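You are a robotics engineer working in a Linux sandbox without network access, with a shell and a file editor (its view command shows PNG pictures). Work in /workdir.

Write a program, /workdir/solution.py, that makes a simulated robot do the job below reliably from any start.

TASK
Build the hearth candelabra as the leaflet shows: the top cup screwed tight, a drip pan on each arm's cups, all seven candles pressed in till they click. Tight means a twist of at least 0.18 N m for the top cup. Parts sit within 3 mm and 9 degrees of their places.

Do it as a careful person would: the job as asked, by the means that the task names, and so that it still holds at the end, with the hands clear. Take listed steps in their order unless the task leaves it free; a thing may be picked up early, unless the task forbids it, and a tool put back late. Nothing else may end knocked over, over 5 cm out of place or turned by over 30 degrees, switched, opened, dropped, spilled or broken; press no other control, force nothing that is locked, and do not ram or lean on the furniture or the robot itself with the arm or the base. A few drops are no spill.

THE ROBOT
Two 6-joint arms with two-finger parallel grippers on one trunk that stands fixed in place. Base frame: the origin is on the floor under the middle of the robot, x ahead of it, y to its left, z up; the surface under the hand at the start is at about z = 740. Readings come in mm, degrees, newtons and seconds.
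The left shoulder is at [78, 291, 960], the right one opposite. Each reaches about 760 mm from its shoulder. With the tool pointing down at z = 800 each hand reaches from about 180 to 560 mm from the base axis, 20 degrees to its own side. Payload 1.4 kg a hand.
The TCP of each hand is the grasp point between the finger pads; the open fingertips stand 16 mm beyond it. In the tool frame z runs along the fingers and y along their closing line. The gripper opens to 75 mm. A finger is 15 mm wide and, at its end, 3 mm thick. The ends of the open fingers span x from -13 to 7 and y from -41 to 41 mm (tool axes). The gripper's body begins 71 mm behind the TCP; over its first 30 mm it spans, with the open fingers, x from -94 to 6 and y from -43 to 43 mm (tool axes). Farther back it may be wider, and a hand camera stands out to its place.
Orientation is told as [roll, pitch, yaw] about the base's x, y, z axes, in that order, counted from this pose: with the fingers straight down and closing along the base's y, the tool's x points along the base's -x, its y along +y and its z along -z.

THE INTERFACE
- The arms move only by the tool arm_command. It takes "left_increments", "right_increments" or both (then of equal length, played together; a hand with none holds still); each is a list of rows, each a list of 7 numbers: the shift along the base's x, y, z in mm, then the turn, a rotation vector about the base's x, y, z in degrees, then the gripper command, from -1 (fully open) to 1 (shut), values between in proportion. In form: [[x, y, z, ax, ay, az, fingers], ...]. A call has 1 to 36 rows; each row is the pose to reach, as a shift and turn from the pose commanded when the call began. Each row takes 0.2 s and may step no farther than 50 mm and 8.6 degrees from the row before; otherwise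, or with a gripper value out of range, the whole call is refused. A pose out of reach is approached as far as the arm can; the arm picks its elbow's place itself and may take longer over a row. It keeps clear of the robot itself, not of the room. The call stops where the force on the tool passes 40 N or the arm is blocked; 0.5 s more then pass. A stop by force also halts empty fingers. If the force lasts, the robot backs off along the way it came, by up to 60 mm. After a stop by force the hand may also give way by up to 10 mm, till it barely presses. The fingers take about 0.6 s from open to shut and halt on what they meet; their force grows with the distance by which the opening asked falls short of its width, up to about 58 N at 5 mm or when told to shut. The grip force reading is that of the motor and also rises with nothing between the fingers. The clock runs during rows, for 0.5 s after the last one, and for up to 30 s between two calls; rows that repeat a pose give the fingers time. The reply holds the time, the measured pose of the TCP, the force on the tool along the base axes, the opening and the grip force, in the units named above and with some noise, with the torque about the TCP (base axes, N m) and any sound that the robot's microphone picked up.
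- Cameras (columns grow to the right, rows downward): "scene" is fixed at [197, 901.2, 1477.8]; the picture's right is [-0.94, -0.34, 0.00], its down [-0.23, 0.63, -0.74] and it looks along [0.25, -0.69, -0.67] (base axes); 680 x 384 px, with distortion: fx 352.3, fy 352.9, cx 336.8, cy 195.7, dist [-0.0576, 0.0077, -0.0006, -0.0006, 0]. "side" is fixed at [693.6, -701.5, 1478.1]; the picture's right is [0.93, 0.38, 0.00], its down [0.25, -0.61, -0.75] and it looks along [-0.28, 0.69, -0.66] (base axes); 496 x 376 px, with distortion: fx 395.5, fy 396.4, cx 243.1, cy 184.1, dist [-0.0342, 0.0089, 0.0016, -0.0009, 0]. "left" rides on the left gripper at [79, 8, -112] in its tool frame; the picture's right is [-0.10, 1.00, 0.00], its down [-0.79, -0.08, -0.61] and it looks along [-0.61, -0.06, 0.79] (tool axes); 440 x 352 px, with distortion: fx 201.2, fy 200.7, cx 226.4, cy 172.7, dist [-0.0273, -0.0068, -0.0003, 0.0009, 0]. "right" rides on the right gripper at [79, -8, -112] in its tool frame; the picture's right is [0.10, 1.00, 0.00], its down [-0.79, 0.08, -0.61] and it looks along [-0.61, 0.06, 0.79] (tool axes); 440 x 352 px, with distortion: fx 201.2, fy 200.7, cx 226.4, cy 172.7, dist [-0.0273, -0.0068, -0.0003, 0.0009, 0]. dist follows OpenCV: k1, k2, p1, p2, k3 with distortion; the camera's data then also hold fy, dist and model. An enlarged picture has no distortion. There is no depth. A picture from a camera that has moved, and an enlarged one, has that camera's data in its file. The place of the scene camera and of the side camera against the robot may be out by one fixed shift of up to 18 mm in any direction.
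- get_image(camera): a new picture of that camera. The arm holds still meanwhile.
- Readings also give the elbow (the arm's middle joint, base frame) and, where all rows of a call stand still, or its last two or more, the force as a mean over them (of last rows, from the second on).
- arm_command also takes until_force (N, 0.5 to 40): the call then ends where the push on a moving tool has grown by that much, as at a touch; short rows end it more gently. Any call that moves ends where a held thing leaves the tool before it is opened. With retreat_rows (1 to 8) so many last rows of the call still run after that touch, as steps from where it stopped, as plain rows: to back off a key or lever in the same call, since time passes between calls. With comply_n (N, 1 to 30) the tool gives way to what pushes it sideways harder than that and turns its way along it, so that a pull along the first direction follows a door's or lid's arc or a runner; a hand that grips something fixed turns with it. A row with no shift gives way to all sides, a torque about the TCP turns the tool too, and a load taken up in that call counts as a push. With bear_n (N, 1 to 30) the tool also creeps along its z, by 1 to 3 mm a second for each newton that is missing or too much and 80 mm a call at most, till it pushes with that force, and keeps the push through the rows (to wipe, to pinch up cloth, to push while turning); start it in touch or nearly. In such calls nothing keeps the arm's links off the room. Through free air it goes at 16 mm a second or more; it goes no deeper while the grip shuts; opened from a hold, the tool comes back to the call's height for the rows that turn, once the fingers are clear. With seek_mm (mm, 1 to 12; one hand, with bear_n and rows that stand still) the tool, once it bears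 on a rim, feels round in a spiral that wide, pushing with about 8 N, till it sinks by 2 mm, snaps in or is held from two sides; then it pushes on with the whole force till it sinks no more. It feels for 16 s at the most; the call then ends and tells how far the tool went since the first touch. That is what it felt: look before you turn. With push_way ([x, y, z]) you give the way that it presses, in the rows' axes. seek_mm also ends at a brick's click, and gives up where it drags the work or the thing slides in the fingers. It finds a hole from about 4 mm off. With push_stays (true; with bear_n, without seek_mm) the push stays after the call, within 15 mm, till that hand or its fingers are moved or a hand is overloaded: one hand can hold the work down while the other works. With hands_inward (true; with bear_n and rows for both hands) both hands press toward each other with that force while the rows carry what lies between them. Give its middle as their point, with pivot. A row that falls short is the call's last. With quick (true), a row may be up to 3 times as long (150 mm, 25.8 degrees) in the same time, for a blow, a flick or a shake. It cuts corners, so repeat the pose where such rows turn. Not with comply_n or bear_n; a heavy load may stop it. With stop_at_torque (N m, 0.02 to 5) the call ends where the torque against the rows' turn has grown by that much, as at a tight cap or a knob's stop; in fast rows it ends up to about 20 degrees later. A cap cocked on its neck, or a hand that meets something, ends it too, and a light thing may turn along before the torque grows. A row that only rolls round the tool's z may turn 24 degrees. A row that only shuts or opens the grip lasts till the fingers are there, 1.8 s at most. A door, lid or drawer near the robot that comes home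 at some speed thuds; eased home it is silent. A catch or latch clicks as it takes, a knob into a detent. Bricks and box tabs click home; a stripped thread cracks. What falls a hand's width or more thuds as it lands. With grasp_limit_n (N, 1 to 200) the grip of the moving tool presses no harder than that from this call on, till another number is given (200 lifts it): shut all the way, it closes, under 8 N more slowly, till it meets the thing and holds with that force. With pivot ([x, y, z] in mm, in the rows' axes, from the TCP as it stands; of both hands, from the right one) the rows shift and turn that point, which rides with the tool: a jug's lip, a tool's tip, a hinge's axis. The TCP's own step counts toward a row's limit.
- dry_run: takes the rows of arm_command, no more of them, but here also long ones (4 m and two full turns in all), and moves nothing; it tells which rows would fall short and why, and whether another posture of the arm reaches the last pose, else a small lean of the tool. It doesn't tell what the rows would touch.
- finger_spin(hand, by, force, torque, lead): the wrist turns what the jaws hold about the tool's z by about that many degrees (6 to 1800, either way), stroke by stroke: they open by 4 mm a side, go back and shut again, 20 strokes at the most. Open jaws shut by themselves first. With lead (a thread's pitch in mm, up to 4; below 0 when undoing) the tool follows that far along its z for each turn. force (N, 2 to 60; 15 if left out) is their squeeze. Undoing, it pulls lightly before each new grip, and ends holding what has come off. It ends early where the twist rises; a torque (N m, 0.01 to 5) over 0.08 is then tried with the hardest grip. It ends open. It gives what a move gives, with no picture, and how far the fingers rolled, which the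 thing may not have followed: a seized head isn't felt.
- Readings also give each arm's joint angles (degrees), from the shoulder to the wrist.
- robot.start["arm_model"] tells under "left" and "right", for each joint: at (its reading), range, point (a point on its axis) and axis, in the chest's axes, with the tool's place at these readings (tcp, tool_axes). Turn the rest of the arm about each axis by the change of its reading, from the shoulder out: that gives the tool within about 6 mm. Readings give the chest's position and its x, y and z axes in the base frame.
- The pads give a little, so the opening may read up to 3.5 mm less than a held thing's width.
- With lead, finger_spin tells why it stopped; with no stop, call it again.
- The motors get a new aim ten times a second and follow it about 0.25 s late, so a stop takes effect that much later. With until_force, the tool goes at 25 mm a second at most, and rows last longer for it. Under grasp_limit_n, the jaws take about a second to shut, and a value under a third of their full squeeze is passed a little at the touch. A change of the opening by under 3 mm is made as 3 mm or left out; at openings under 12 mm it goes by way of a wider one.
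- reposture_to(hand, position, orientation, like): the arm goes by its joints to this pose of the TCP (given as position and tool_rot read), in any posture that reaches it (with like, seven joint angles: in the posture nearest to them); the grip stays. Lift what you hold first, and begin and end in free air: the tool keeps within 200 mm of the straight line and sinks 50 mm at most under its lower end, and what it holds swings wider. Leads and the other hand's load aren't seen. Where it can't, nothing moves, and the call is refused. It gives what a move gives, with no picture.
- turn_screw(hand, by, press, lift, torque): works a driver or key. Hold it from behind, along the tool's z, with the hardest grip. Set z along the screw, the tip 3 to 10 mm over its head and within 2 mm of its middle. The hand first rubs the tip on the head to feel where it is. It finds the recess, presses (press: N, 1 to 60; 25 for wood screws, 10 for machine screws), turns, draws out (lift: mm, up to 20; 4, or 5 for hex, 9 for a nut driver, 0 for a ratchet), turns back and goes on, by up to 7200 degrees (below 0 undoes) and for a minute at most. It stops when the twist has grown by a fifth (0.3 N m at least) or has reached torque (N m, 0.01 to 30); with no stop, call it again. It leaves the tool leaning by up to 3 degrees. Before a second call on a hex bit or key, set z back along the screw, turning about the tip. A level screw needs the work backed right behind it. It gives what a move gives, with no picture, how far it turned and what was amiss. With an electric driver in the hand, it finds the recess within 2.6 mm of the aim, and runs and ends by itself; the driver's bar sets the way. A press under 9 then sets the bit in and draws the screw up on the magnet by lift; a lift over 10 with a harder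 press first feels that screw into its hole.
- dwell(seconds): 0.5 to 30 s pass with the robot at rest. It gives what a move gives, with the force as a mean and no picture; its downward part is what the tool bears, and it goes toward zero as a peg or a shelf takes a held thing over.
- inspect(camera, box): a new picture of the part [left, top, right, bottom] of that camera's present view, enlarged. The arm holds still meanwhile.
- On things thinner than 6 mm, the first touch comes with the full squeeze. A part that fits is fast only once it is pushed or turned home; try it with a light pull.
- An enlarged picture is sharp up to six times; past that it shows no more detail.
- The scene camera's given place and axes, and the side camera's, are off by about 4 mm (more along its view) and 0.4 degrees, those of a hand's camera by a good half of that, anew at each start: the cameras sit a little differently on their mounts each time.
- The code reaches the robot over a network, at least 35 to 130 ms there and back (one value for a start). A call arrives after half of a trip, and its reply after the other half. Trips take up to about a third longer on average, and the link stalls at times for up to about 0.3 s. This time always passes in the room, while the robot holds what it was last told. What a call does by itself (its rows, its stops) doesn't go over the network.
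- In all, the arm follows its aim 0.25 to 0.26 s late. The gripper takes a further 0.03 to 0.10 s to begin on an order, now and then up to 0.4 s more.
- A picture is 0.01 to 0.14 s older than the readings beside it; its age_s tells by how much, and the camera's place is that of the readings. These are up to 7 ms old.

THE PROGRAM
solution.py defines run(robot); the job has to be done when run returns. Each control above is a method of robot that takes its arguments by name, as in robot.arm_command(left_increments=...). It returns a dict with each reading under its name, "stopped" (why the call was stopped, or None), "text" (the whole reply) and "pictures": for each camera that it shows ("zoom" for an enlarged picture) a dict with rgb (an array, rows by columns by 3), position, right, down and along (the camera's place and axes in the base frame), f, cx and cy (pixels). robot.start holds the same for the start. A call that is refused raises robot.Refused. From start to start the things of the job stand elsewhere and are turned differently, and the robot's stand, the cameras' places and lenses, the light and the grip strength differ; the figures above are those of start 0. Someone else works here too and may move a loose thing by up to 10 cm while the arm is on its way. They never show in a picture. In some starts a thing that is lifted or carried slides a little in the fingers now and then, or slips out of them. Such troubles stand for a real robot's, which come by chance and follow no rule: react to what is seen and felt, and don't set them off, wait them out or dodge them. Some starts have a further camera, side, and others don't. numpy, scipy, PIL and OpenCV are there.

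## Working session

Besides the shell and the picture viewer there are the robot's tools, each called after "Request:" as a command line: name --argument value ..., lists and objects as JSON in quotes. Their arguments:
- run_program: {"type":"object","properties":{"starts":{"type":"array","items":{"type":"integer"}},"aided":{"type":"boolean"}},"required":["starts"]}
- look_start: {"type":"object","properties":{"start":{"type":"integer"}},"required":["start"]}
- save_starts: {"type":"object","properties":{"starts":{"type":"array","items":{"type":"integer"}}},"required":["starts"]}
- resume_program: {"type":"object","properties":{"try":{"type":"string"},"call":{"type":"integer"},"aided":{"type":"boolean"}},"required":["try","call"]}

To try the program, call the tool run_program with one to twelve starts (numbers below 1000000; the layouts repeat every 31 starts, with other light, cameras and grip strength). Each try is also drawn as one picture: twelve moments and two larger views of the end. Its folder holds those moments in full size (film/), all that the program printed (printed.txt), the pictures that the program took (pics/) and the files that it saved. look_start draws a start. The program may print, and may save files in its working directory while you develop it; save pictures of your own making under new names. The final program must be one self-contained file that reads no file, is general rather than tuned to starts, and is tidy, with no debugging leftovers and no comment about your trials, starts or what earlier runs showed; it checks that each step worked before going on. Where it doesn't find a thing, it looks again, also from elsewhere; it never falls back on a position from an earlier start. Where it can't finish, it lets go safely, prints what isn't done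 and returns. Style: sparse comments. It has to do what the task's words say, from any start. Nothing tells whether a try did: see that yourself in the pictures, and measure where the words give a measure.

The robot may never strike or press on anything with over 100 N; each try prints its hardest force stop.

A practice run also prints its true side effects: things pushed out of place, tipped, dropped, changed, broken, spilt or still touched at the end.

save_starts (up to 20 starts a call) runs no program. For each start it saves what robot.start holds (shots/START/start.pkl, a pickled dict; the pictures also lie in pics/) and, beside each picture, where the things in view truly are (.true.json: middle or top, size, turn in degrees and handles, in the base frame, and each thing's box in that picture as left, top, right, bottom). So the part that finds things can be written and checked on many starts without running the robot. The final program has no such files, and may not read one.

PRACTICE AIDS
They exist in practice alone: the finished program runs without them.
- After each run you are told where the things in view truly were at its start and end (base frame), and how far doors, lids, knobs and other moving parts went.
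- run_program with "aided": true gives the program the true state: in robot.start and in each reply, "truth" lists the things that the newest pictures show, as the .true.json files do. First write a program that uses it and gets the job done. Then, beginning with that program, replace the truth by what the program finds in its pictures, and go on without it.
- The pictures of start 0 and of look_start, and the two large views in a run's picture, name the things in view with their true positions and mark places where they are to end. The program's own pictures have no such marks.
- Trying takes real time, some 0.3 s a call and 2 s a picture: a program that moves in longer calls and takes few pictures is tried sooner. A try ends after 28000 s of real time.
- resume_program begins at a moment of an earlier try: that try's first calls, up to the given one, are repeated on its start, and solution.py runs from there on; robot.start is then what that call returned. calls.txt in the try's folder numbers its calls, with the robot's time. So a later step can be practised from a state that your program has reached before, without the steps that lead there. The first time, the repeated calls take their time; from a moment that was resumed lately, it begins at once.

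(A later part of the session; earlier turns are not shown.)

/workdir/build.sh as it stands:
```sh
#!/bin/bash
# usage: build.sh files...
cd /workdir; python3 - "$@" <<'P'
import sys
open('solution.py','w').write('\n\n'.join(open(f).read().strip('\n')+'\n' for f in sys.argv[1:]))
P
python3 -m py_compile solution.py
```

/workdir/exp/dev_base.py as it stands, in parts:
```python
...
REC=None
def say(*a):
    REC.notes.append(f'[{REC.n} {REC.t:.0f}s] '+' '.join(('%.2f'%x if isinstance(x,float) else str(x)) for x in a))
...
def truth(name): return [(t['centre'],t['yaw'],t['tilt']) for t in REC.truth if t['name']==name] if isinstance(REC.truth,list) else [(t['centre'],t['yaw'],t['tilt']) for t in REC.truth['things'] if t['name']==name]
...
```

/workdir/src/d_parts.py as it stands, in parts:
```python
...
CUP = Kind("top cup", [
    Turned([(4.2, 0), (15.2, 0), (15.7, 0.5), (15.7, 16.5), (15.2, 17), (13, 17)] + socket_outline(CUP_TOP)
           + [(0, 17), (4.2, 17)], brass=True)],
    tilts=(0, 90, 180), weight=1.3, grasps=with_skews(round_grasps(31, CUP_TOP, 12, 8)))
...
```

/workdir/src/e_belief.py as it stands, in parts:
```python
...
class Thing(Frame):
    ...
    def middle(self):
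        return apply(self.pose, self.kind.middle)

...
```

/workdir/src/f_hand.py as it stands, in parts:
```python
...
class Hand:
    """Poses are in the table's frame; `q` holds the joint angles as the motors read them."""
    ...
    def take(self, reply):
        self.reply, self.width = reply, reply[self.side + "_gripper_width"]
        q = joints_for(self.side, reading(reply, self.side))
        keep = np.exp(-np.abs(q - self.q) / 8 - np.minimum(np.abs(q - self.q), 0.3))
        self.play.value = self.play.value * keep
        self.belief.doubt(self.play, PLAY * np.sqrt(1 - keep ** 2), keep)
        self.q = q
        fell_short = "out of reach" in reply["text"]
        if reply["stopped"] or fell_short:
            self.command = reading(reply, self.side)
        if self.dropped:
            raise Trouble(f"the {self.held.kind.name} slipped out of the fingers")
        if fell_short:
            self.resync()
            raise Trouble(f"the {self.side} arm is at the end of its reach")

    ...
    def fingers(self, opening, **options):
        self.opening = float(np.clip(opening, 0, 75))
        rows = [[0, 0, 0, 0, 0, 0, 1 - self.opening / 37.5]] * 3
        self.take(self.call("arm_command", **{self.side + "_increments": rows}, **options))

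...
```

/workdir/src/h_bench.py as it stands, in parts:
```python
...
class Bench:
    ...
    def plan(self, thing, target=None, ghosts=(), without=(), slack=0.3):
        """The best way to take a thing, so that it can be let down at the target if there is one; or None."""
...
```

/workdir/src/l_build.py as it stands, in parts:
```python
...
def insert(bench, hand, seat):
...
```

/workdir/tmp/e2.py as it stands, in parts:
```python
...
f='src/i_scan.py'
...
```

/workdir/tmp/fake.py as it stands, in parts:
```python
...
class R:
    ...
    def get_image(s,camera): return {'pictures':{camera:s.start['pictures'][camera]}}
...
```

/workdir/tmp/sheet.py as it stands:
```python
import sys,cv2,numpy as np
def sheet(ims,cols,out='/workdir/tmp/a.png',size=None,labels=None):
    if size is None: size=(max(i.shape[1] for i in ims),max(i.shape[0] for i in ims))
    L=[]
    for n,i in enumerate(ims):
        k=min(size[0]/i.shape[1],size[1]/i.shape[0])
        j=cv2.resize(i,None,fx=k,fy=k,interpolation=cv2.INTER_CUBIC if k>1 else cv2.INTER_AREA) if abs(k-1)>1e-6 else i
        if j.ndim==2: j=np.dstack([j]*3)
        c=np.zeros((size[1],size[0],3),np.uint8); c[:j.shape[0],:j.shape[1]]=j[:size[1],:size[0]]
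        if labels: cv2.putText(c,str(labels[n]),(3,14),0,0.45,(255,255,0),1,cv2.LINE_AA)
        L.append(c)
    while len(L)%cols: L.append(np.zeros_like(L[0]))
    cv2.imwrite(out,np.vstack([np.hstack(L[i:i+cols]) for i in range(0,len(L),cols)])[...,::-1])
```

Request:
run_program --starts '[1,5,10,14,19,23,28,62]' --aided true

```text
start 1: the program ran to its end; ended at 6 s after 8 calls; force stops 0; side effects: none; picture: runs/032_start1/film.png
truly, at the start (base frame, mm): candelabra foot middle [432.0, 305.0, 827.0], turned -7.0 degrees; brass sleeve middle [406.0, 161.0, 754.0], turned 71.0 degrees; long iron arm middle [330.0, 613.0, 760.0], turned -6.0 degrees; brass sleeve middle [544.0, 35.0, 754.0], turned -126.0 degrees; medium iron arm middle [302.0, 436.0, 760.0], turned -6.0 degrees; brass sleeve middle [268.0, -36.0, 754.0], turned -155.0 degrees; short iron arm middle [439.0, 524.0, 760.0], turned 3.0 degrees; drip pan middle [337.0, 171.0, 745.0], turned -68.0 degrees; drip pan middle [376.0, -218.0, 745.0], turned -178.0 degrees; drip pan middle [415.0, -320.0, 745.0], turned 171.0 degrees; drip pan middle [253.0, -177.0, 745.0], turned -66.0 degrees; drip pan middle [259.0, 74.0, 745.0], turned -104.0 degrees; drip pan middle [230.0, -272.0, 745.0], turned 79.0 degrees; top cup middle [260.0, 258.0, 756.0], turned 19.0 degrees; dinner candle middle [473.0, -51.0, 794.0], turned -91.0 degrees; dinner candle middle [472.0, -103.0, 794.0], turned -91.0 degrees
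truly, at the end (base frame, mm): candelabra foot middle [432.0, 305.0, 827.0], turned -7.0 degrees; brass sleeve middle [406.0, 161.0, 754.0], turned 71.0 degrees; long iron arm middle [330.0, 613.0, 760.0], turned -6.0 degrees; brass sleeve middle [544.0, 35.0, 754.0], turned -126.0 degrees; medium iron arm middle [302.0, 436.0, 760.0], turned -6.0 degrees; brass sleeve middle [268.0, -36.0, 754.0], turned -155.0 degrees; short iron arm middle [439.0, 524.0, 760.0], turned 3.0 degrees; drip pan middle [337.0, 171.0, 745.0], turned -68.0 degrees; drip pan middle [376.0, -218.0, 745.0], turned -178.0 degrees; drip pan middle [415.0, -320.0, 745.0], turned 171.0 degrees; drip pan middle [253.0, -177.0, 745.0], turned -66.0 degrees; drip pan middle [259.0, 74.0, 745.0], turned -104.0 degrees; drip pan middle [230.0, -272.0, 745.0], turned 79.0 degrees; top cup middle [260.0, 258.0, 756.0], turned 19.0 degrees; dinner candle middle [473.0, -51.0, 794.0], turned -91.0 degrees; dinner candle middle [472.0, -103.0, 794.0], turned -91.0 degrees
calls 8 real 6 cpu 0

start 5: the program ran to its end; ended at 7 s after 8 calls; force stops 0; side effects: none; picture: runs/032_start5/film.png
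truly, at the start (base frame, mm): candelabra foot middle [496.0, 47.0, 827.0], turned -94.0 degrees; brass sleeve middle [307.0, 236.0, 754.0], turned 177.0 degrees; long iron arm middle [496.0, 308.0, 760.0], turned 18.0 degrees; brass sleeve middle [665.0, 49.0, 754.0], turned 74.0 degrees; medium iron arm middle [494.0, 199.0, 760.0], turned -3.0 degrees; brass sleeve middle [615.0, -87.0, 754.0], turned 147.0 degrees; short iron arm middle [507.0, 519.0, 760.0], turned 176.0 degrees; drip pan middle [417.0, -187.0, 745.0], turned -71.0 degrees; drip pan middle [355.0, -75.0, 745.0], turned 166.0 degrees; drip pan middle [388.0, -483.0, 745.0], turned -134.0 degrees; drip pan middle [669.0, -334.0, 745.0], turned -107.0 degrees; drip pan middle [442.0, -81.0, 745.0], turned -105.0 degrees; drip pan middle [443.0, -353.0, 745.0], turned -137.0 degrees; top cup middle [371.0, 116.0, 756.0], turned 88.0 degrees; dinner candle middle [536.0, -165.0, 794.0], turned -93.0 degrees; dinner candle middle [533.0, -217.0, 794.0], turned -93.0 degrees
truly, at the end (base frame, mm): candelabra foot middle [496.0, 47.0, 827.0], turned -94.0 degrees; brass sleeve middle [307.0, 236.0, 754.0], turned 177.0 degrees; long iron arm middle [496.0, 308.0, 760.0], turned 18.0 degrees; brass sleeve middle [665.0, 49.0, 754.0], turned 74.0 degrees; medium iron arm middle [494.0, 199.0, 760.0], turned -3.0 degrees; brass sleeve middle [615.0, -87.0, 754.0], turned 147.0 degrees; short iron arm middle [507.0, 519.0, 760.0], turned 176.0 degrees; drip pan middle [417.0, -187.0, 745.0], turned -71.0 degrees; drip pan middle [355.0, -75.0, 745.0], turned 166.0 degrees; drip pan middle [388.0, -483.0, 745.0], turned -134.0 degrees; drip pan middle [669.0, -334.0, 745.0], turned -107.0 degrees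; drip pan middle [442.0, -81.0, 745.0], turned -105.0 degrees; drip pan middle [443.0, -353.0, 745.0], turned -137.0 degrees; top cup middle [371.0, 116.0, 756.0], turned 88.0 degrees; dinner candle middle [536.0, -165.0, 794.0], turned -93.0 degrees; dinner candle middle [533.0, -217.0, 794.0], turned -93.0 degrees
calls 8 real 7 cpu 0

start 10: the program ran to its end; ended at 7 s after 8 calls; force stops 0; side effects: none; picture: runs/032_start10/film.png
truly, at the start (base frame, mm): candelabra foot middle [482.0, 140.0, 827.0], turned 156.0 degrees; brass sleeve middle [289.0, -30.0, 754.0], turned -71.0 degrees; long iron arm middle [377.0, 373.0, 760.0], turned 4.0 degrees; brass sleeve middle [402.0, 532.0, 754.0], turned -83.0 degrees; medium iron arm middle [420.0, 289.0, 760.0], turned 2.0 degrees; brass sleeve middle [342.0, 95.0, 754.0], turned -6.0 degrees; short iron arm middle [535.0, 468.0, 760.0], turned 176.0 degrees; drip pan middle [298.0, -111.0, 745.0], turned -136.0 degrees; drip pan middle [301.0, -479.0, 745.0], turned 22.0 degrees; drip pan middle [288.0, -249.0, 745.0], turned 162.0 degrees; drip pan middle [378.0, -12.0, 745.0], turned -29.0 degrees; drip pan middle [376.0, -193.0, 745.0], turned -91.0 degrees; drip pan middle [610.0, -153.0, 745.0], turned -164.0 degrees; top cup middle [266.0, 175.0, 756.0], turned 137.0 degrees; dinner candle middle [476.0, -88.0, 794.0], turned -87.0 degrees; dinner candle middle [479.0, -140.0, 794.0], turned -87.0 degrees
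truly, at the end (base frame, mm): candelabra foot middle [482.0, 140.0, 827.0], turned 156.0 degrees; brass sleeve middle [289.0, -30.0, 754.0], turned -71.0 degrees; long iron arm middle [377.0, 373.0, 760.0], turned 4.0 degrees; brass sleeve middle [402.0, 532.0, 754.0], turned -83.0 degrees; medium iron arm middle [420.0, 289.0, 760.0], turned 2.0 degrees; brass sleeve middle [342.0, 95.0, 754.0], turned -6.0 degrees; short iron arm middle [535.0, 468.0, 760.0], turned 176.0 degrees; drip pan middle [298.0, -111.0, 745.0], turned -136.0 degrees; drip pan middle [301.0, -479.0, 745.0], turned 22.0 degrees; drip pan middle [288.0, -249.0, 745.0], turned 162.0 degrees; drip pan middle [378.0, -12.0, 745.0], turned -29.0 degrees; drip pan middle [376.0, -193.0, 745.0], turned -91.0 degrees; drip pan middle [610.0, -153.0, 745.0], turned -164.0 degrees; top cup middle [266.0, 175.0, 756.0], turned 137.0 degrees; dinner candle middle [476.0, -88.0, 794.0], turned -87.0 degrees; dinner candle middle [479.0, -140.0, 794.0], turned -87.0 degrees
calls 8 real 7 cpu 0

start 14: the program ran to its end; ended at 8 s after 8 calls; force stops 0; side effects: none; picture: runs/032_start14/film.png
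truly, at the start (base frame, mm): candelabra foot middle [515.0, 90.0, 827.0], turned -41.0 degrees; brass sleeve middle [293.0, 402.0, 754.0], turned -179.0 degrees; long iron arm middle [478.0, 459.0, 760.0], turned -4.0 degrees; brass sleeve middle [302.0, -15.0, 754.0], turned 99.0 degrees; medium iron arm middle [466.0, 374.0, 760.0], turned 4.0 degrees; brass sleeve middle [303.0, 306.0, 754.0], turned -154.0 degrees; short iron arm middle [404.0, 636.0, 760.0], turned 127.0 degrees; drip pan middle [438.0, 257.0, 745.0], turned -179.0 degrees; drip pan middle [269.0, -239.0, 745.0], turned 154.0 degrees; drip pan middle [289.0, -408.0, 745.0], turned 98.0 degrees; drip pan middle [478.0, -363.0, 745.0], turned -113.0 degrees; drip pan middle [349.0, 172.0, 745.0], turned 90.0 degrees; drip pan middle [364.0, -282.0, 745.0], turned -156.0 degrees; top cup middle [280.0, 201.0, 756.0], turned 108.0 degrees; dinner candle middle [482.0, -64.0, 794.0], turned -99.0 degrees; dinner candle middle [474.0, -116.0, 794.0], turned -99.0 degrees
truly, at the end (base frame, mm): candelabra foot middle [515.0, 90.0, 827.0], turned -41.0 degrees; brass sleeve middle [293.0, 402.0, 754.0], turned -179.0 degrees; long iron arm middle [478.0, 459.0, 760.0], turned -4.0 degrees; brass sleeve middle [302.0, -15.0, 754.0], turned 99.0 degrees; medium iron arm middle [466.0, 374.0, 760.0], turned 4.0 degrees; brass sleeve middle [303.0, 306.0, 754.0], turned -154.0 degrees; short iron arm middle [404.0, 636.0, 760.0], turned 127.0 degrees; drip pan middle [438.0, 257.0, 745.0], turned -179.0 degrees; drip pan middle [269.0, -239.0, 745.0], turned 154.0 degrees; drip pan middle [289.0, -408.0, 745.0], turned 98.0 degrees; drip pan middle [478.0, -363.0, 745.0], turned -113.0 degrees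; drip pan middle [349.0, 172.0, 745.0], turned 90.0 degrees; drip pan middle [364.0, -282.0, 745.0], turned -156.0 degrees; top cup middle [280.0, 201.0, 756.0], turned 108.0 degrees; dinner candle middle [482.0, -64.0, 794.0], turned -99.0 degrees; dinner candle middle [474.0, -116.0, 794.0], turned -99.0 degrees
calls 8 real 7 cpu 0

start 19: the program ran to its end; ended at 7 s after 8 calls; force stops 0; side effects: none; picture: runs/032_start19/film.png
truly, at the start (base frame, mm): candelabra foot middle [462.0, 41.0, 827.0], turned 119.0 degrees; brass sleeve middle [306.0, 145.0, 754.0], turned 102.0 degrees; long iron arm middle [458.0, 356.0, 760.0], turned 1.0 degrees; brass sleeve middle [627.0, 49.0, 754.0], turned -97.0 degrees; medium iron arm middle [366.0, 246.0, 760.0], turned -22.0 degrees; brass sleeve middle [332.0, -66.0, 754.0], turned -112.0 degrees; short iron arm middle [376.0, 532.0, 760.0], turned 147.0 degrees; drip pan middle [291.0, 69.0, 745.0], turned 11.0 degrees; drip pan middle [317.0, -153.0, 745.0], turned 104.0 degrees; drip pan middle [352.0, -359.0, 745.0], turned 82.0 degrees; drip pan middle [424.0, -193.0, 745.0], turned -94.0 degrees; drip pan middle [473.0, -464.0, 745.0], turned 138.0 degrees; drip pan middle [330.0, -534.0, 745.0], turned -129.0 degrees; top cup middle [598.0, 160.0, 756.0], turned 91.0 degrees; dinner candle middle [554.0, -142.0, 794.0], turned -111.0 degrees; dinner candle middle [536.0, -191.0, 794.0], turned -111.0 degrees
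truly, at the end (base frame, mm): candelabra foot middle [462.0, 41.0, 827.0], turned 119.0 degrees; brass sleeve middle [306.0, 145.0, 754.0], turned 102.0 degrees; long iron arm middle [458.0, 356.0, 760.0], turned 1.0 degrees; brass sleeve middle [627.0, 49.0, 754.0], turned -97.0 degrees; medium iron arm middle [366.0, 246.0, 760.0], turned -22.0 degrees; brass sleeve middle [332.0, -66.0, 754.0], turned -112.0 degrees; short iron arm middle [376.0, 532.0, 760.0], turned 147.0 degrees; drip pan middle [291.0, 69.0, 745.0], turned 11.0 degrees; drip pan middle [317.0, -153.0, 745.0], turned 104.0 degrees; drip pan middle [352.0, -359.0, 745.0], turned 82.0 degrees; drip pan middle [424.0, -193.0, 745.0], turned -94.0 degrees; drip pan middle [473.0, -464.0, 745.0], turned 138.0 degrees; drip pan middle [330.0, -534.0, 745.0], turned -129.0 degrees; top cup middle [598.0, 160.0, 756.0], turned 91.0 degrees; dinner candle middle [554.0, -142.0, 794.0], turned -111.0 degrees; dinner candle middle [536.0, -191.0, 794.0], turned -111.0 degrees
calls 8 real 7 cpu 0

start 23: the program ran to its end; ended at 8 s after 8 calls; force stops 0; side effects: none; picture: runs/032_start23/film.png
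truly, at the start (base frame, mm): candelabra foot middle [463.0, 99.0, 827.0], turned -91.0 degrees; brass sleeve middle [271.0, 114.0, 754.0], turned 169.0 degrees; long iron arm middle [460.0, 430.0, 760.0], turned 0.0 degrees; brass sleeve middle [628.0, 178.0, 754.0], turned 87.0 degrees; medium iron arm middle [557.0, 364.0, 760.0], turned 179.0 degrees; brass sleeve middle [545.0, 266.0, 754.0], turned -104.0 degrees; short iron arm middle [401.0, 574.0, 760.0], turned -6.0 degrees; drip pan middle [306.0, -207.0, 745.0], turned 124.0 degrees; drip pan middle [470.0, -18.0, 745.0], turned -87.0 degrees; drip pan middle [366.0, -309.0, 745.0], turned 52.0 degrees; drip pan middle [363.0, -33.0, 745.0], turned -72.0 degrees; drip pan middle [467.0, -202.0, 745.0], turned -122.0 degrees; drip pan middle [561.0, -368.0, 745.0], turned -79.0 degrees; top cup middle [364.0, 313.0, 756.0], turned -110.0 degrees; dinner candle middle [564.0, -97.0, 794.0], turned -97.0 degrees; dinner candle middle [558.0, -149.0, 794.0], turned -97.0 degrees
truly, at the end (base frame, mm): candelabra foot middle [463.0, 99.0, 827.0], turned -91.0 degrees; brass sleeve middle [271.0, 114.0, 754.0], turned 169.0 degrees; long iron arm middle [460.0, 430.0, 760.0], turned 0.0 degrees; brass sleeve middle [628.0, 178.0, 754.0], turned 87.0 degrees; medium iron arm middle [557.0, 364.0, 760.0], turned 179.0 degrees; brass sleeve middle [545.0, 266.0, 754.0], turned -104.0 degrees; short iron arm middle [401.0, 574.0, 760.0], turned -6.0 degrees; drip pan middle [306.0, -207.0, 745.0], turned 124.0 degrees; drip pan middle [470.0, -18.0, 745.0], turned -87.0 degrees; drip pan middle [366.0, -309.0, 745.0], turned 52.0 degrees; drip pan middle [363.0, -33.0, 745.0], turned -72.0 degrees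; drip pan middle [467.0, -202.0, 745.0], turned -122.0 degrees; drip pan middle [561.0, -368.0, 745.0], turned -79.0 degrees; top cup middle [364.0, 313.0, 756.0], turned -110.0 degrees; dinner candle middle [564.0, -97.0, 794.0], turned -97.0 degrees; dinner candle middle [558.0, -149.0, 794.0], turned -97.0 degrees
calls 8 real 7 cpu 0

start 28: the program ran to its end; ended at 6 s after 8 calls; force stops 0; side effects: none; picture: runs/032_start28/film.png
truly, at the start (base frame, mm): candelabra foot middle [474.0, 250.0, 827.0], turned 101.0 degrees; brass sleeve middle [282.0, 337.0, 754.0], turned -7.0 degrees; long iron arm middle [589.0, 482.0, 760.0], turned 1.0 degrees; brass sleeve middle [270.0, 182.0, 754.0], turned 169.0 degrees; medium iron arm middle [466.0, 676.0, 760.0], turned -1.0 degrees; brass sleeve middle [351.0, 327.0, 754.0], turned 178.0 degrees; short iron arm middle [329.0, 559.0, 760.0], turned -7.0 degrees; drip pan middle [543.0, -201.0, 745.0], turned -24.0 degrees; drip pan middle [421.0, -153.0, 745.0], turned 9.0 degrees; drip pan middle [400.0, -356.0, 745.0], turned -10.0 degrees; drip pan middle [342.0, 188.0, 745.0], turned -109.0 degrees; drip pan middle [277.0, 94.0, 745.0], turned 153.0 degrees; drip pan middle [341.0, -19.0, 745.0], turned -52.0 degrees; top cup middle [424.0, 113.0, 756.0], turned 0.0 degrees; dinner candle middle [500.0, 62.0, 794.0], turned -94.0 degrees; dinner candle middle [496.0, 10.0, 794.0], turned -94.0 degrees
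truly, at the end (base frame, mm): candelabra foot middle [474.0, 250.0, 827.0], turned 101.0 degrees; brass sleeve middle [282.0, 337.0, 754.0], turned -7.0 degrees; long iron arm middle [589.0, 482.0, 760.0], turned 1.0 degrees; brass sleeve middle [270.0, 182.0, 754.0], turned 169.0 degrees; medium iron arm middle [466.0, 676.0, 760.0], turned -1.0 degrees; brass sleeve middle [351.0, 327.0, 754.0], turned 178.0 degrees; short iron arm middle [329.0, 559.0, 760.0], turned -7.0 degrees; drip pan middle [543.0, -201.0, 745.0], turned -24.0 degrees; drip pan middle [421.0, -153.0, 745.0], turned 9.0 degrees; drip pan middle [400.0, -356.0, 745.0], turned -10.0 degrees; drip pan middle [342.0, 188.0, 745.0], turned -109.0 degrees; drip pan middle [277.0, 94.0, 745.0], turned 153.0 degrees; drip pan middle [341.0, -19.0, 745.0], turned -52.0 degrees; top cup middle [424.0, 113.0, 756.0], turned 0.0 degrees; dinner candle middle [500.0, 62.0, 794.0], turned -94.0 degrees; dinner candle middle [496.0, 10.0, 794.0], turned -94.0 degrees
calls 8 real 7 cpu 0

start 62: the program ran to its end; ended at 6 s after 8 calls; force stops 0; side effects: none; picture: runs/032_start62/film.png
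truly, at the start (base frame, mm): candelabra foot middle [483.0, 116.0, 827.0], turned 91.0 degrees; brass sleeve middle [242.0, 247.0, 754.0], turned 20.0 degrees; long iron arm middle [515.0, 433.0, 760.0], turned 0.0 degrees; brass sleeve middle [450.0, 263.0, 754.0], turned 71.0 degrees; medium iron arm middle [473.0, 339.0, 760.0], turned 1.0 degrees; brass sleeve middle [359.0, 53.0, 754.0], turned 158.0 degrees; short iron arm middle [344.0, 578.0, 760.0], turned 23.0 degrees; drip pan middle [281.0, 10.0, 745.0], turned 154.0 degrees; drip pan middle [430.0, -53.0, 745.0], turned 163.0 degrees; drip pan middle [343.0, -252.0, 745.0], turned 151.0 degrees; drip pan middle [391.0, 239.0, 745.0], turned 92.0 degrees; drip pan middle [356.0, -400.0, 745.0], turned 13.0 degrees; drip pan middle [542.0, -8.0, 745.0], turned -50.0 degrees; top cup middle [325.0, 203.0, 756.0], turned -78.0 degrees; dinner candle middle [490.0, -135.0, 794.0], turned -94.0 degrees; dinner candle middle [486.0, -187.0, 794.0], turned -94.0 degrees
truly, at the end (base frame, mm): candelabra foot middle [483.0, 116.0, 827.0], turned 91.0 degrees; brass sleeve middle [242.0, 247.0, 754.0], turned 20.0 degrees; long iron arm middle [515.0, 433.0, 760.0], turned 0.0 degrees; brass sleeve middle [450.0, 263.0, 754.0], turned 71.0 degrees; medium iron arm middle [473.0, 339.0, 760.0], turned 1.0 degrees; brass sleeve middle [359.0, 53.0, 754.0], turned 158.0 degrees; short iron arm middle [344.0, 578.0, 760.0], turned 23.0 degrees; drip pan middle [281.0, 10.0, 745.0], turned 154.0 degrees; drip pan middle [430.0, -53.0, 745.0], turned 163.0 degrees; drip pan middle [343.0, -252.0, 745.0], turned 151.0 degrees; drip pan middle [391.0, 239.0, 745.0], turned 92.0 degrees; drip pan middle [356.0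, -400.0, 745.0], turned 13.0 degrees; drip pan middle [542.0, -8.0, 745.0], turned -50.0 degrees; top cup middle [325.0, 203.0, 756.0], turned -78.0 degrees; dinner candle middle [490.0, -135.0, 794.0], turned -94.0 degrees; dinner candle middle [486.0, -187.0, 794.0], turned -94.0 degrees
calls 8 real 8 cpu 0
```

```bash
cd /workdir && python3 - <<'P'
import cv2,glob,numpy as np,sys
sys.path.insert(0,'tmp')
from sheet import sheet
fs=sorted(glob.glob('runs/032_start*/mosaic.png'),key=lambda f:int(f.split('start')[1].split('/')[0]))
ims=[cv2.imread(f) for f in fs]
sheet([i[...,::-1] for i in ims],2,size=(660,352),labels=[f.split('/')[1] for f in fs])
P
```

```text
(no output)
```

View /workdir/tmp/a.png

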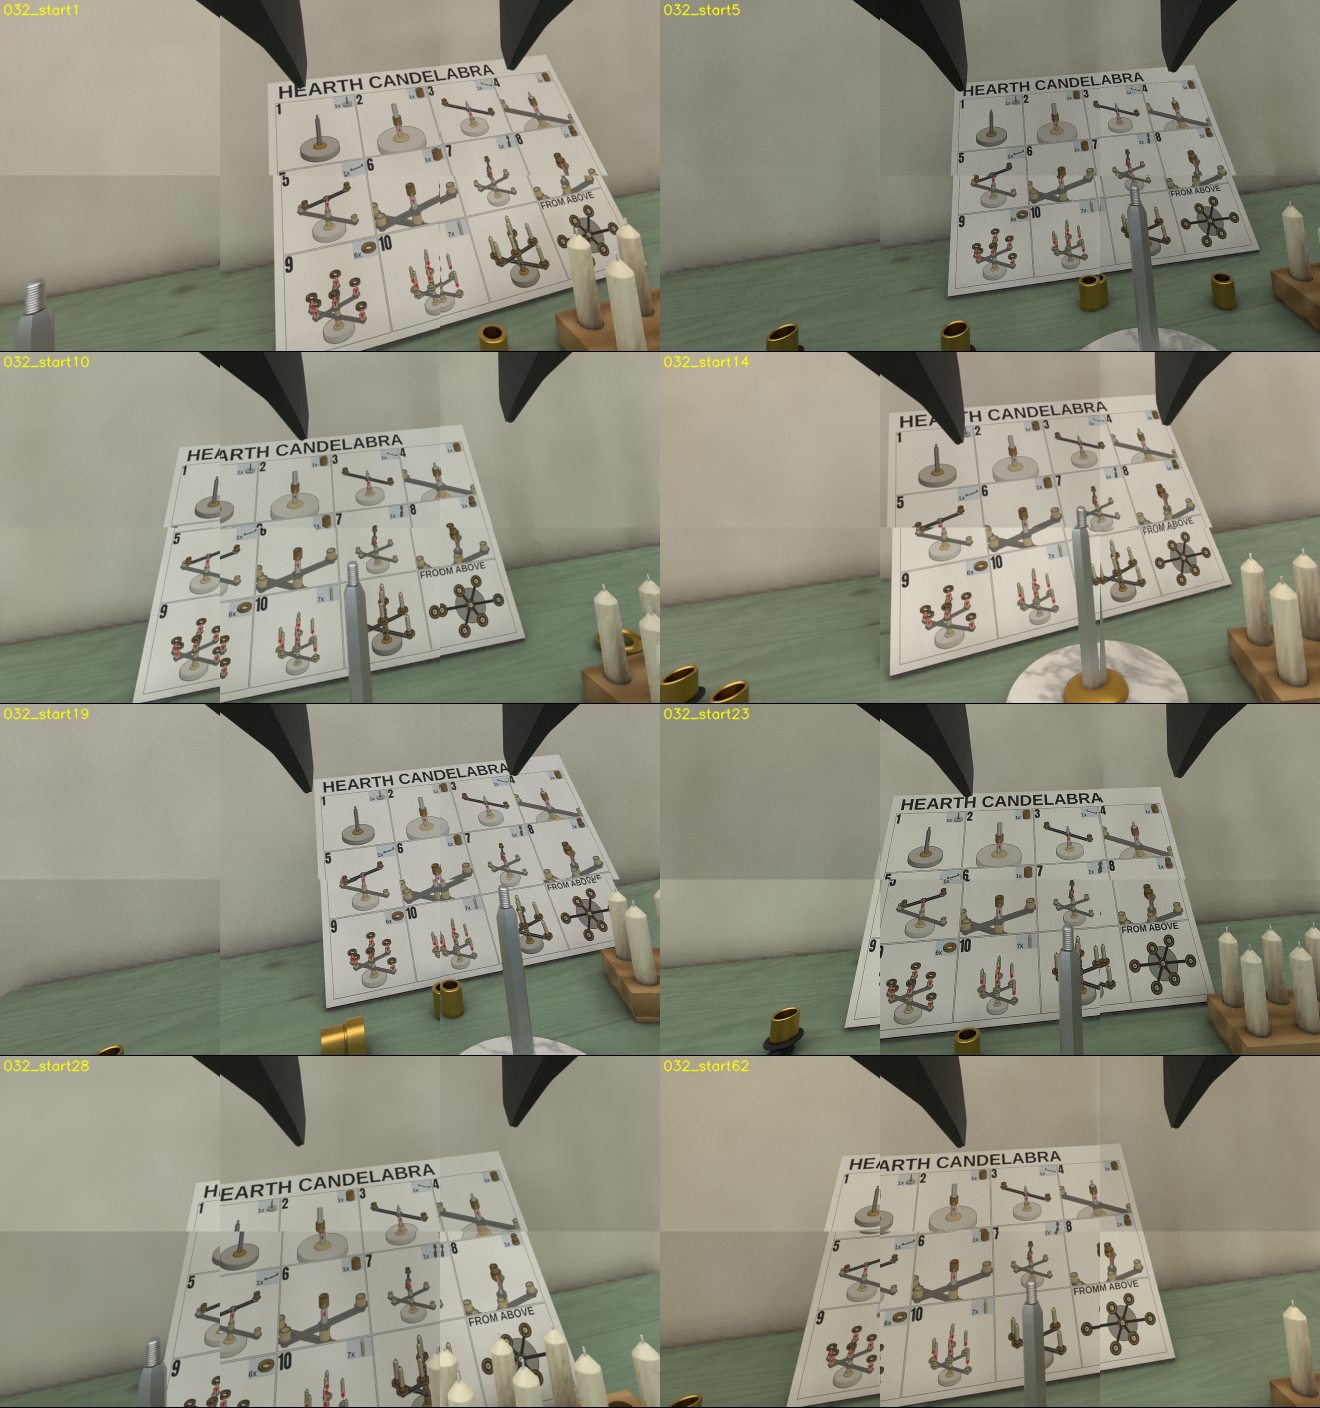

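```bash
cd /workdir; for d in runs/02[6-9]_* runs/031_*; do s=$(grep -h "slipped" $d/notes.txt | sed 's/TROUBLE the //; s/ slipped out of the fingers//' | tr '\n' ';'); [ -n "$s" ] && echo "$(basename $d): $s"; done; echo; cat runs/029_*/notes.txt runs/031_*/notes.txt | grep TROUBLE | sed 's/^\[[^]]*\] //' | sort | uniq -c | sort -rn
```

```text
027_start72: [138 205s] drip pan;
027_start73: [203 362s] long arm;
027_start75: [140 210s] drip pan;
027_start88: [693 1405s] drip pan;
027_start90: [264 530s] sleeve;[274 544s] sleeve;
028_start72: [544 1156s] drip pan;
028_start73: [247 499s] medium arm;
028_start75: [713 1510s] drip pan;
028_start77: [484 1007s] drip pan;[584 1215s] drip pan;
028_start80: [510 735s] foot;[3460 4687s] drip pan;
029_start68: [248 483s] sleeve;[323 649s] sleeve;[364 732s] short arm;
029_start80: [191 375s] drip pan;[352 751s] sleeve;
029_start81: [225 426s] medium arm;
029_start82: [167 314s] sleeve;
029_start84: [173 312s] sleeve;[543 1114s] drip pan;[637 1312s] drip pan;[649 1330s] drip pan;
029_start92: [309 586s] long arm;[729 1469s] drip pan;

      5 TROUBLE the sleeve slipped out of the fingers
      5 TROUBLE the drip pan slipped out of the fingers
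      4 TROUBLE something is in the hand's way
      1 TROUBLE the short arm slipped out of the fingers
      1 TROUBLE the short arm isn't where it was
      1 TROUBLE the medium arm slipped out of the fingers
      1 TROUBLE the long arm slipped out of the fingers
      1 TROUBLE the left arm was stopped: stopped in row 26 (left hand): the force on the tool passed its limit at 48 N (the readings are from after the stop); the commanded pose is now the measured one
      1 TROUBLE the foot has moved
      1 TROUBLE a pose is out of reach
```

```bash
cd /workdir && for d in runs/028_start7[2357] runs/029_*; do grep -h -B3 "slipped" $d/notes.txt | grep -v "^--" | grep -v " fit " | cut -c1-170 | sed "s/^/$(basename $d) /"; done | head -90
```

```text
028_start72 [542 1154s]     slide r [ 399. -339.  799.] err [ 2.   0.3 -1.9 -0.  -0.2  0.1] F [ 1. -1. -1.]
028_start72 [544 1156s] STOP arm_command stopped in row 5 (right hand): the held thing left the tool; the commanded pose is now the measured one
028_start72 [544 1156s] TROUBLE the drip pan slipped out of the fingers
028_start73 [245 495s]     slide l [483. 316. 759.] err [-0.8 -0.   0.7  0.1  0.1 -0.2] F [-0.  0.  0.]
028_start73 [246 496s]     fingers l 0 w 11.60
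028_start73 [247 499s] STOP arm_command stopped in row 9 (left hand): the held thing left the tool; the commanded pose is now the measured one
028_start73 [247 499s] TROUBLE the medium arm slipped out of the fingers
028_start75 [713 1510s] STOP arm_command stopped in row 6 (right hand): the held thing left the tool; the commanded pose is now the measured one
028_start75 [713 1510s] SOUND ['heard: thud']
028_start75 [713 1510s] TROUBLE the drip pan slipped out of the fingers
028_start77 [482 1004s]     slide r [ 363. -439.  759.] err [-0.7 -0.2  0.8  0.1 -0.2 -0.1] F [-2.  1. -1.]
028_start77 [483 1005s]     fingers r 0 w 50.70
028_start77 [484 1007s] STOP arm_command stopped in row 7 (right hand): the held thing left the tool; the commanded pose is now the measured one
028_start77 [484 1007s] TROUBLE the drip pan slipped out of the fingers
028_start77 [584 1215s] STOP arm_command stopped in row 22 (right hand): the held thing left the tool; the commanded pose is now the measured one
028_start77 [584 1215s] SOUND ['heard: thud']
028_start77 [584 1215s] TROUBLE the drip pan slipped out of the fingers
029_start68 [246 481s]     slide l [400. 218. 801.] err [-0.2  0.5 -2.9  0.   0.2  0.1] F [ 3. -1. -2.]
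029_start68 [248 483s] STOP arm_command stopped in row 6 (left hand): the held thing left the tool; the commanded pose is now the measured one
029_start68 [248 483s] TROUBLE the sleeve slipped out of the fingers
029_start68 [323 649s] STOP arm_command stopped in row 10 (left hand): the held thing left the tool; the commanded pose is now the measured one
029_start68 [323 649s] SOUND ['heard: thud']
029_start68 [323 649s] TROUBLE the sleeve slipped out of the fingers
029_start68 [362 729s]     slide l [375. 492. 760.] err [-1.2 -0.3 -0.2 -0.  -0.   0. ] F [-0. -1.  0.]
029_start68 [363 730s]     fingers l 0 w 11.40
029_start68 [364 732s] STOP arm_command stopped in row 6 (left hand): the held thing left the tool; the commanded pose is now the measured one
029_start68 [364 732s] TROUBLE the short arm slipped out of the fingers
029_start80 [189 373s]     slide r [ 269. -115.  800.] err [ 1.5  1.7  0.2  0.1 -0.1  0. ] F [ 1.  1. -1.]
029_start80 [191 375s] STOP arm_command stopped in row 4 (right hand): the held thing left the tool; the commanded pose is now the measured one
029_start80 [191 375s] TROUBLE the drip pan slipped out of the fingers
029_start80 [350 749s]     slide l [426. 433. 801.] err [-0.5 -0.3 -2.6 -0.1  0.3 -0. ] F [-1. -1. -1.]
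029_start80 [352 751s] STOP arm_command stopped in row 8 (left hand): the held thing left the tool; the commanded pose is now the measured one
029_start80 [352 751s] TROUBLE the sleeve slipped out of the fingers
029_start81 [223 423s]     slide l [387. 238. 759.] err [-0.5 -0.6  1.6  0.  -0.  -0. ] F [-1.  0.  0.]
029_start81 [224 424s]     fingers l 0 w 11.70
029_start81 [225 426s] STOP arm_command stopped in row 6 (left hand): the held thing left the tool; the commanded pose is now the measured one
029_start81 [225 426s] TROUBLE the medium arm slipped out of the fingers
029_start82 [165 311s]     slide l [321. 519. 801.] err [-1.9 -1.9 -6.  -0.5  0.6 -0. ] F [ 1.  0. -1.]
029_start82 [167 314s] STOP arm_command stopped in row 8 (left hand): the held thing left the tool; the commanded pose is now the measured one
029_start82 [167 314s] TROUBLE the sleeve slipped out of the fingers
029_start84 [171 308s]     settle l [337. 624. 762.] err [ 0.4 -0.3 -0.5 -0.   0.1  0. ] F [1. 1. 0.]
029_start84 [172 309s]     fingers l 0 w 23.80
029_start84 [173 312s] STOP arm_command stopped in row 11 (left hand): the held thing left the tool; the commanded pose is now the measured one
029_start84 [173 312s] TROUBLE the sleeve slipped out of the fingers
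029_start84 [541 1111s]     slide l [401. 318. 800.] err [ 3.2  0.3 -1.   0.  -0.3  0.1] F [ 1.  0. -2.]
029_start84 [543 1114s] STOP arm_command stopped in row 9 (left hand): the held thing left the tool; the commanded pose is now the measured one
029_start84 [543 1114s] TROUBLE the drip pan slipped out of the fingers
029_start84 [635 1308s]     settle r [ 430. -301.  758.] err [ 1.2 -0.3  1.1 -0.1 -0.2  0.1] F [0. 0. 0.]
029_start84 [636 1309s]     fingers r 0 w 50.20
029_start84 [637 1312s] STOP arm_command stopped in row 10 (right hand): the held thing left the tool; the commanded pose is now the measured one
029_start84 [637 1312s] TROUBLE the drip pan slipped out of the fingers
029_start84 [647 1326s]     settle r [ 430. -300.  759.] err [-0.7 -0.6 -0.4 -0.   0.  -0. ] F [ 1.  0. -1.]
029_start84 [648 1328s]     fingers r 0 w 50.00
029_start84 [649 1330s] STOP arm_command stopped in row 9 (right hand): the held thing left the tool; the commanded pose is now the measured one
029_start84 [649 1330s] TROUBLE the drip pan slipped out of the fingers
029_start92 [307 584s]     slide l [518. 284. 798.] err [ 1.1  0.6 -5.6 -0.   0.   0.1] F [-0. -0. -4.]
029_start92 [309 586s] STOP arm_command stopped in row 9 (left hand): the held thing left the tool; the commanded pose is now the measured one
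029_start92 [309 586s] TROUBLE the long arm slipped out of the fingers
029_start92 [727 1465s]     settle r [ 434. -232.  759.] err [-1.2 -0.   0.2  0.1  0.3 -0.2] F [-1.  1. -1.]
029_start92 [728 1466s]     fingers r 0 w 50.40
029_start92 [729 1469s] STOP arm_command stopped in row 12 (right hand): the held thing left the tool; the commanded pose is now the measured one
029_start92 [729 1469s] TROUBLE the drip pan slipped out of the fingers
```

```bash
cd /workdir && cat > exp/inject.py <<'P'
NAMES={'foot':'candelabra foot','sleeve':'brass sleeve','drip pan':'drip pan','top cup':'top cup','candle':'dinner candle','long arm':'long iron arm','medium arm':'medium iron arm','short arm':'short iron arm'}
RATES={'foot':0.0,'sleeve':0.12,'drip pan':0.25,'top cup':0.4,'candle':0.22,'long arm':0.2,'medium arm':0.2,'short arm':0.2}
RNG=None
_grip=grip
def grip(bench,thing,plan):
    global RNG
    if RNG is None: RNG=np.random.default_rng(int(abs(sum(REC.start['left_position']))*10))
    _grip(bench,thing,plan)
    plan.hand.fuse=int(RNG.integers(6,30)) if thing.seat is None and RNG.random()<RATES[thing.kind.name] else None
_send=Hand.send
def send(s,aims,push=0.0,**o):
    aims=list(aims)
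    if s.held and getattr(s,'fuse',None) is not None:
        if len(aims)>s.fuse:
            k,s.fuse,held=s.fuse,None,s.held
            if k: _send(s,aims[:k])
            p=held.middle.copy(); s.opening=s.held_width+5
            _send(s,(aims[k:k+3]+[aims[-1]]*3)[:3])
            try: s.fingers(0)
            finally:
                REC.dwell(seconds=1.5); REC.get_image(camera='scene')
                c=sorted(truth(NAMES[held.kind.name]),key=lambda t:np.hypot(t[0][0]-p[0],t[0][1]-p[1]))
                say('INJECTED',held.kind.name,p.round(0),'->',c[:1],[t for t in c[1:] if t[2]>20 and held.kind is not CUP])
            return True
        s.fuse-=len(aims)
    return _send(s,aims,push,**o)
Hand.send=send
P
./build.sh src/*.py exp/dev_base.py exp/inject.py && cat tmp/nn.sh
```

```text
#!/bin/bash
# nn.sh RUN from to
awk -F'[][ ]' -v a=$2 -v b=$3 '$2>=a && $2<=b' /workdir/runs/$1/notes.txt | grep -v resync | cut -c1-${4:-150}
```

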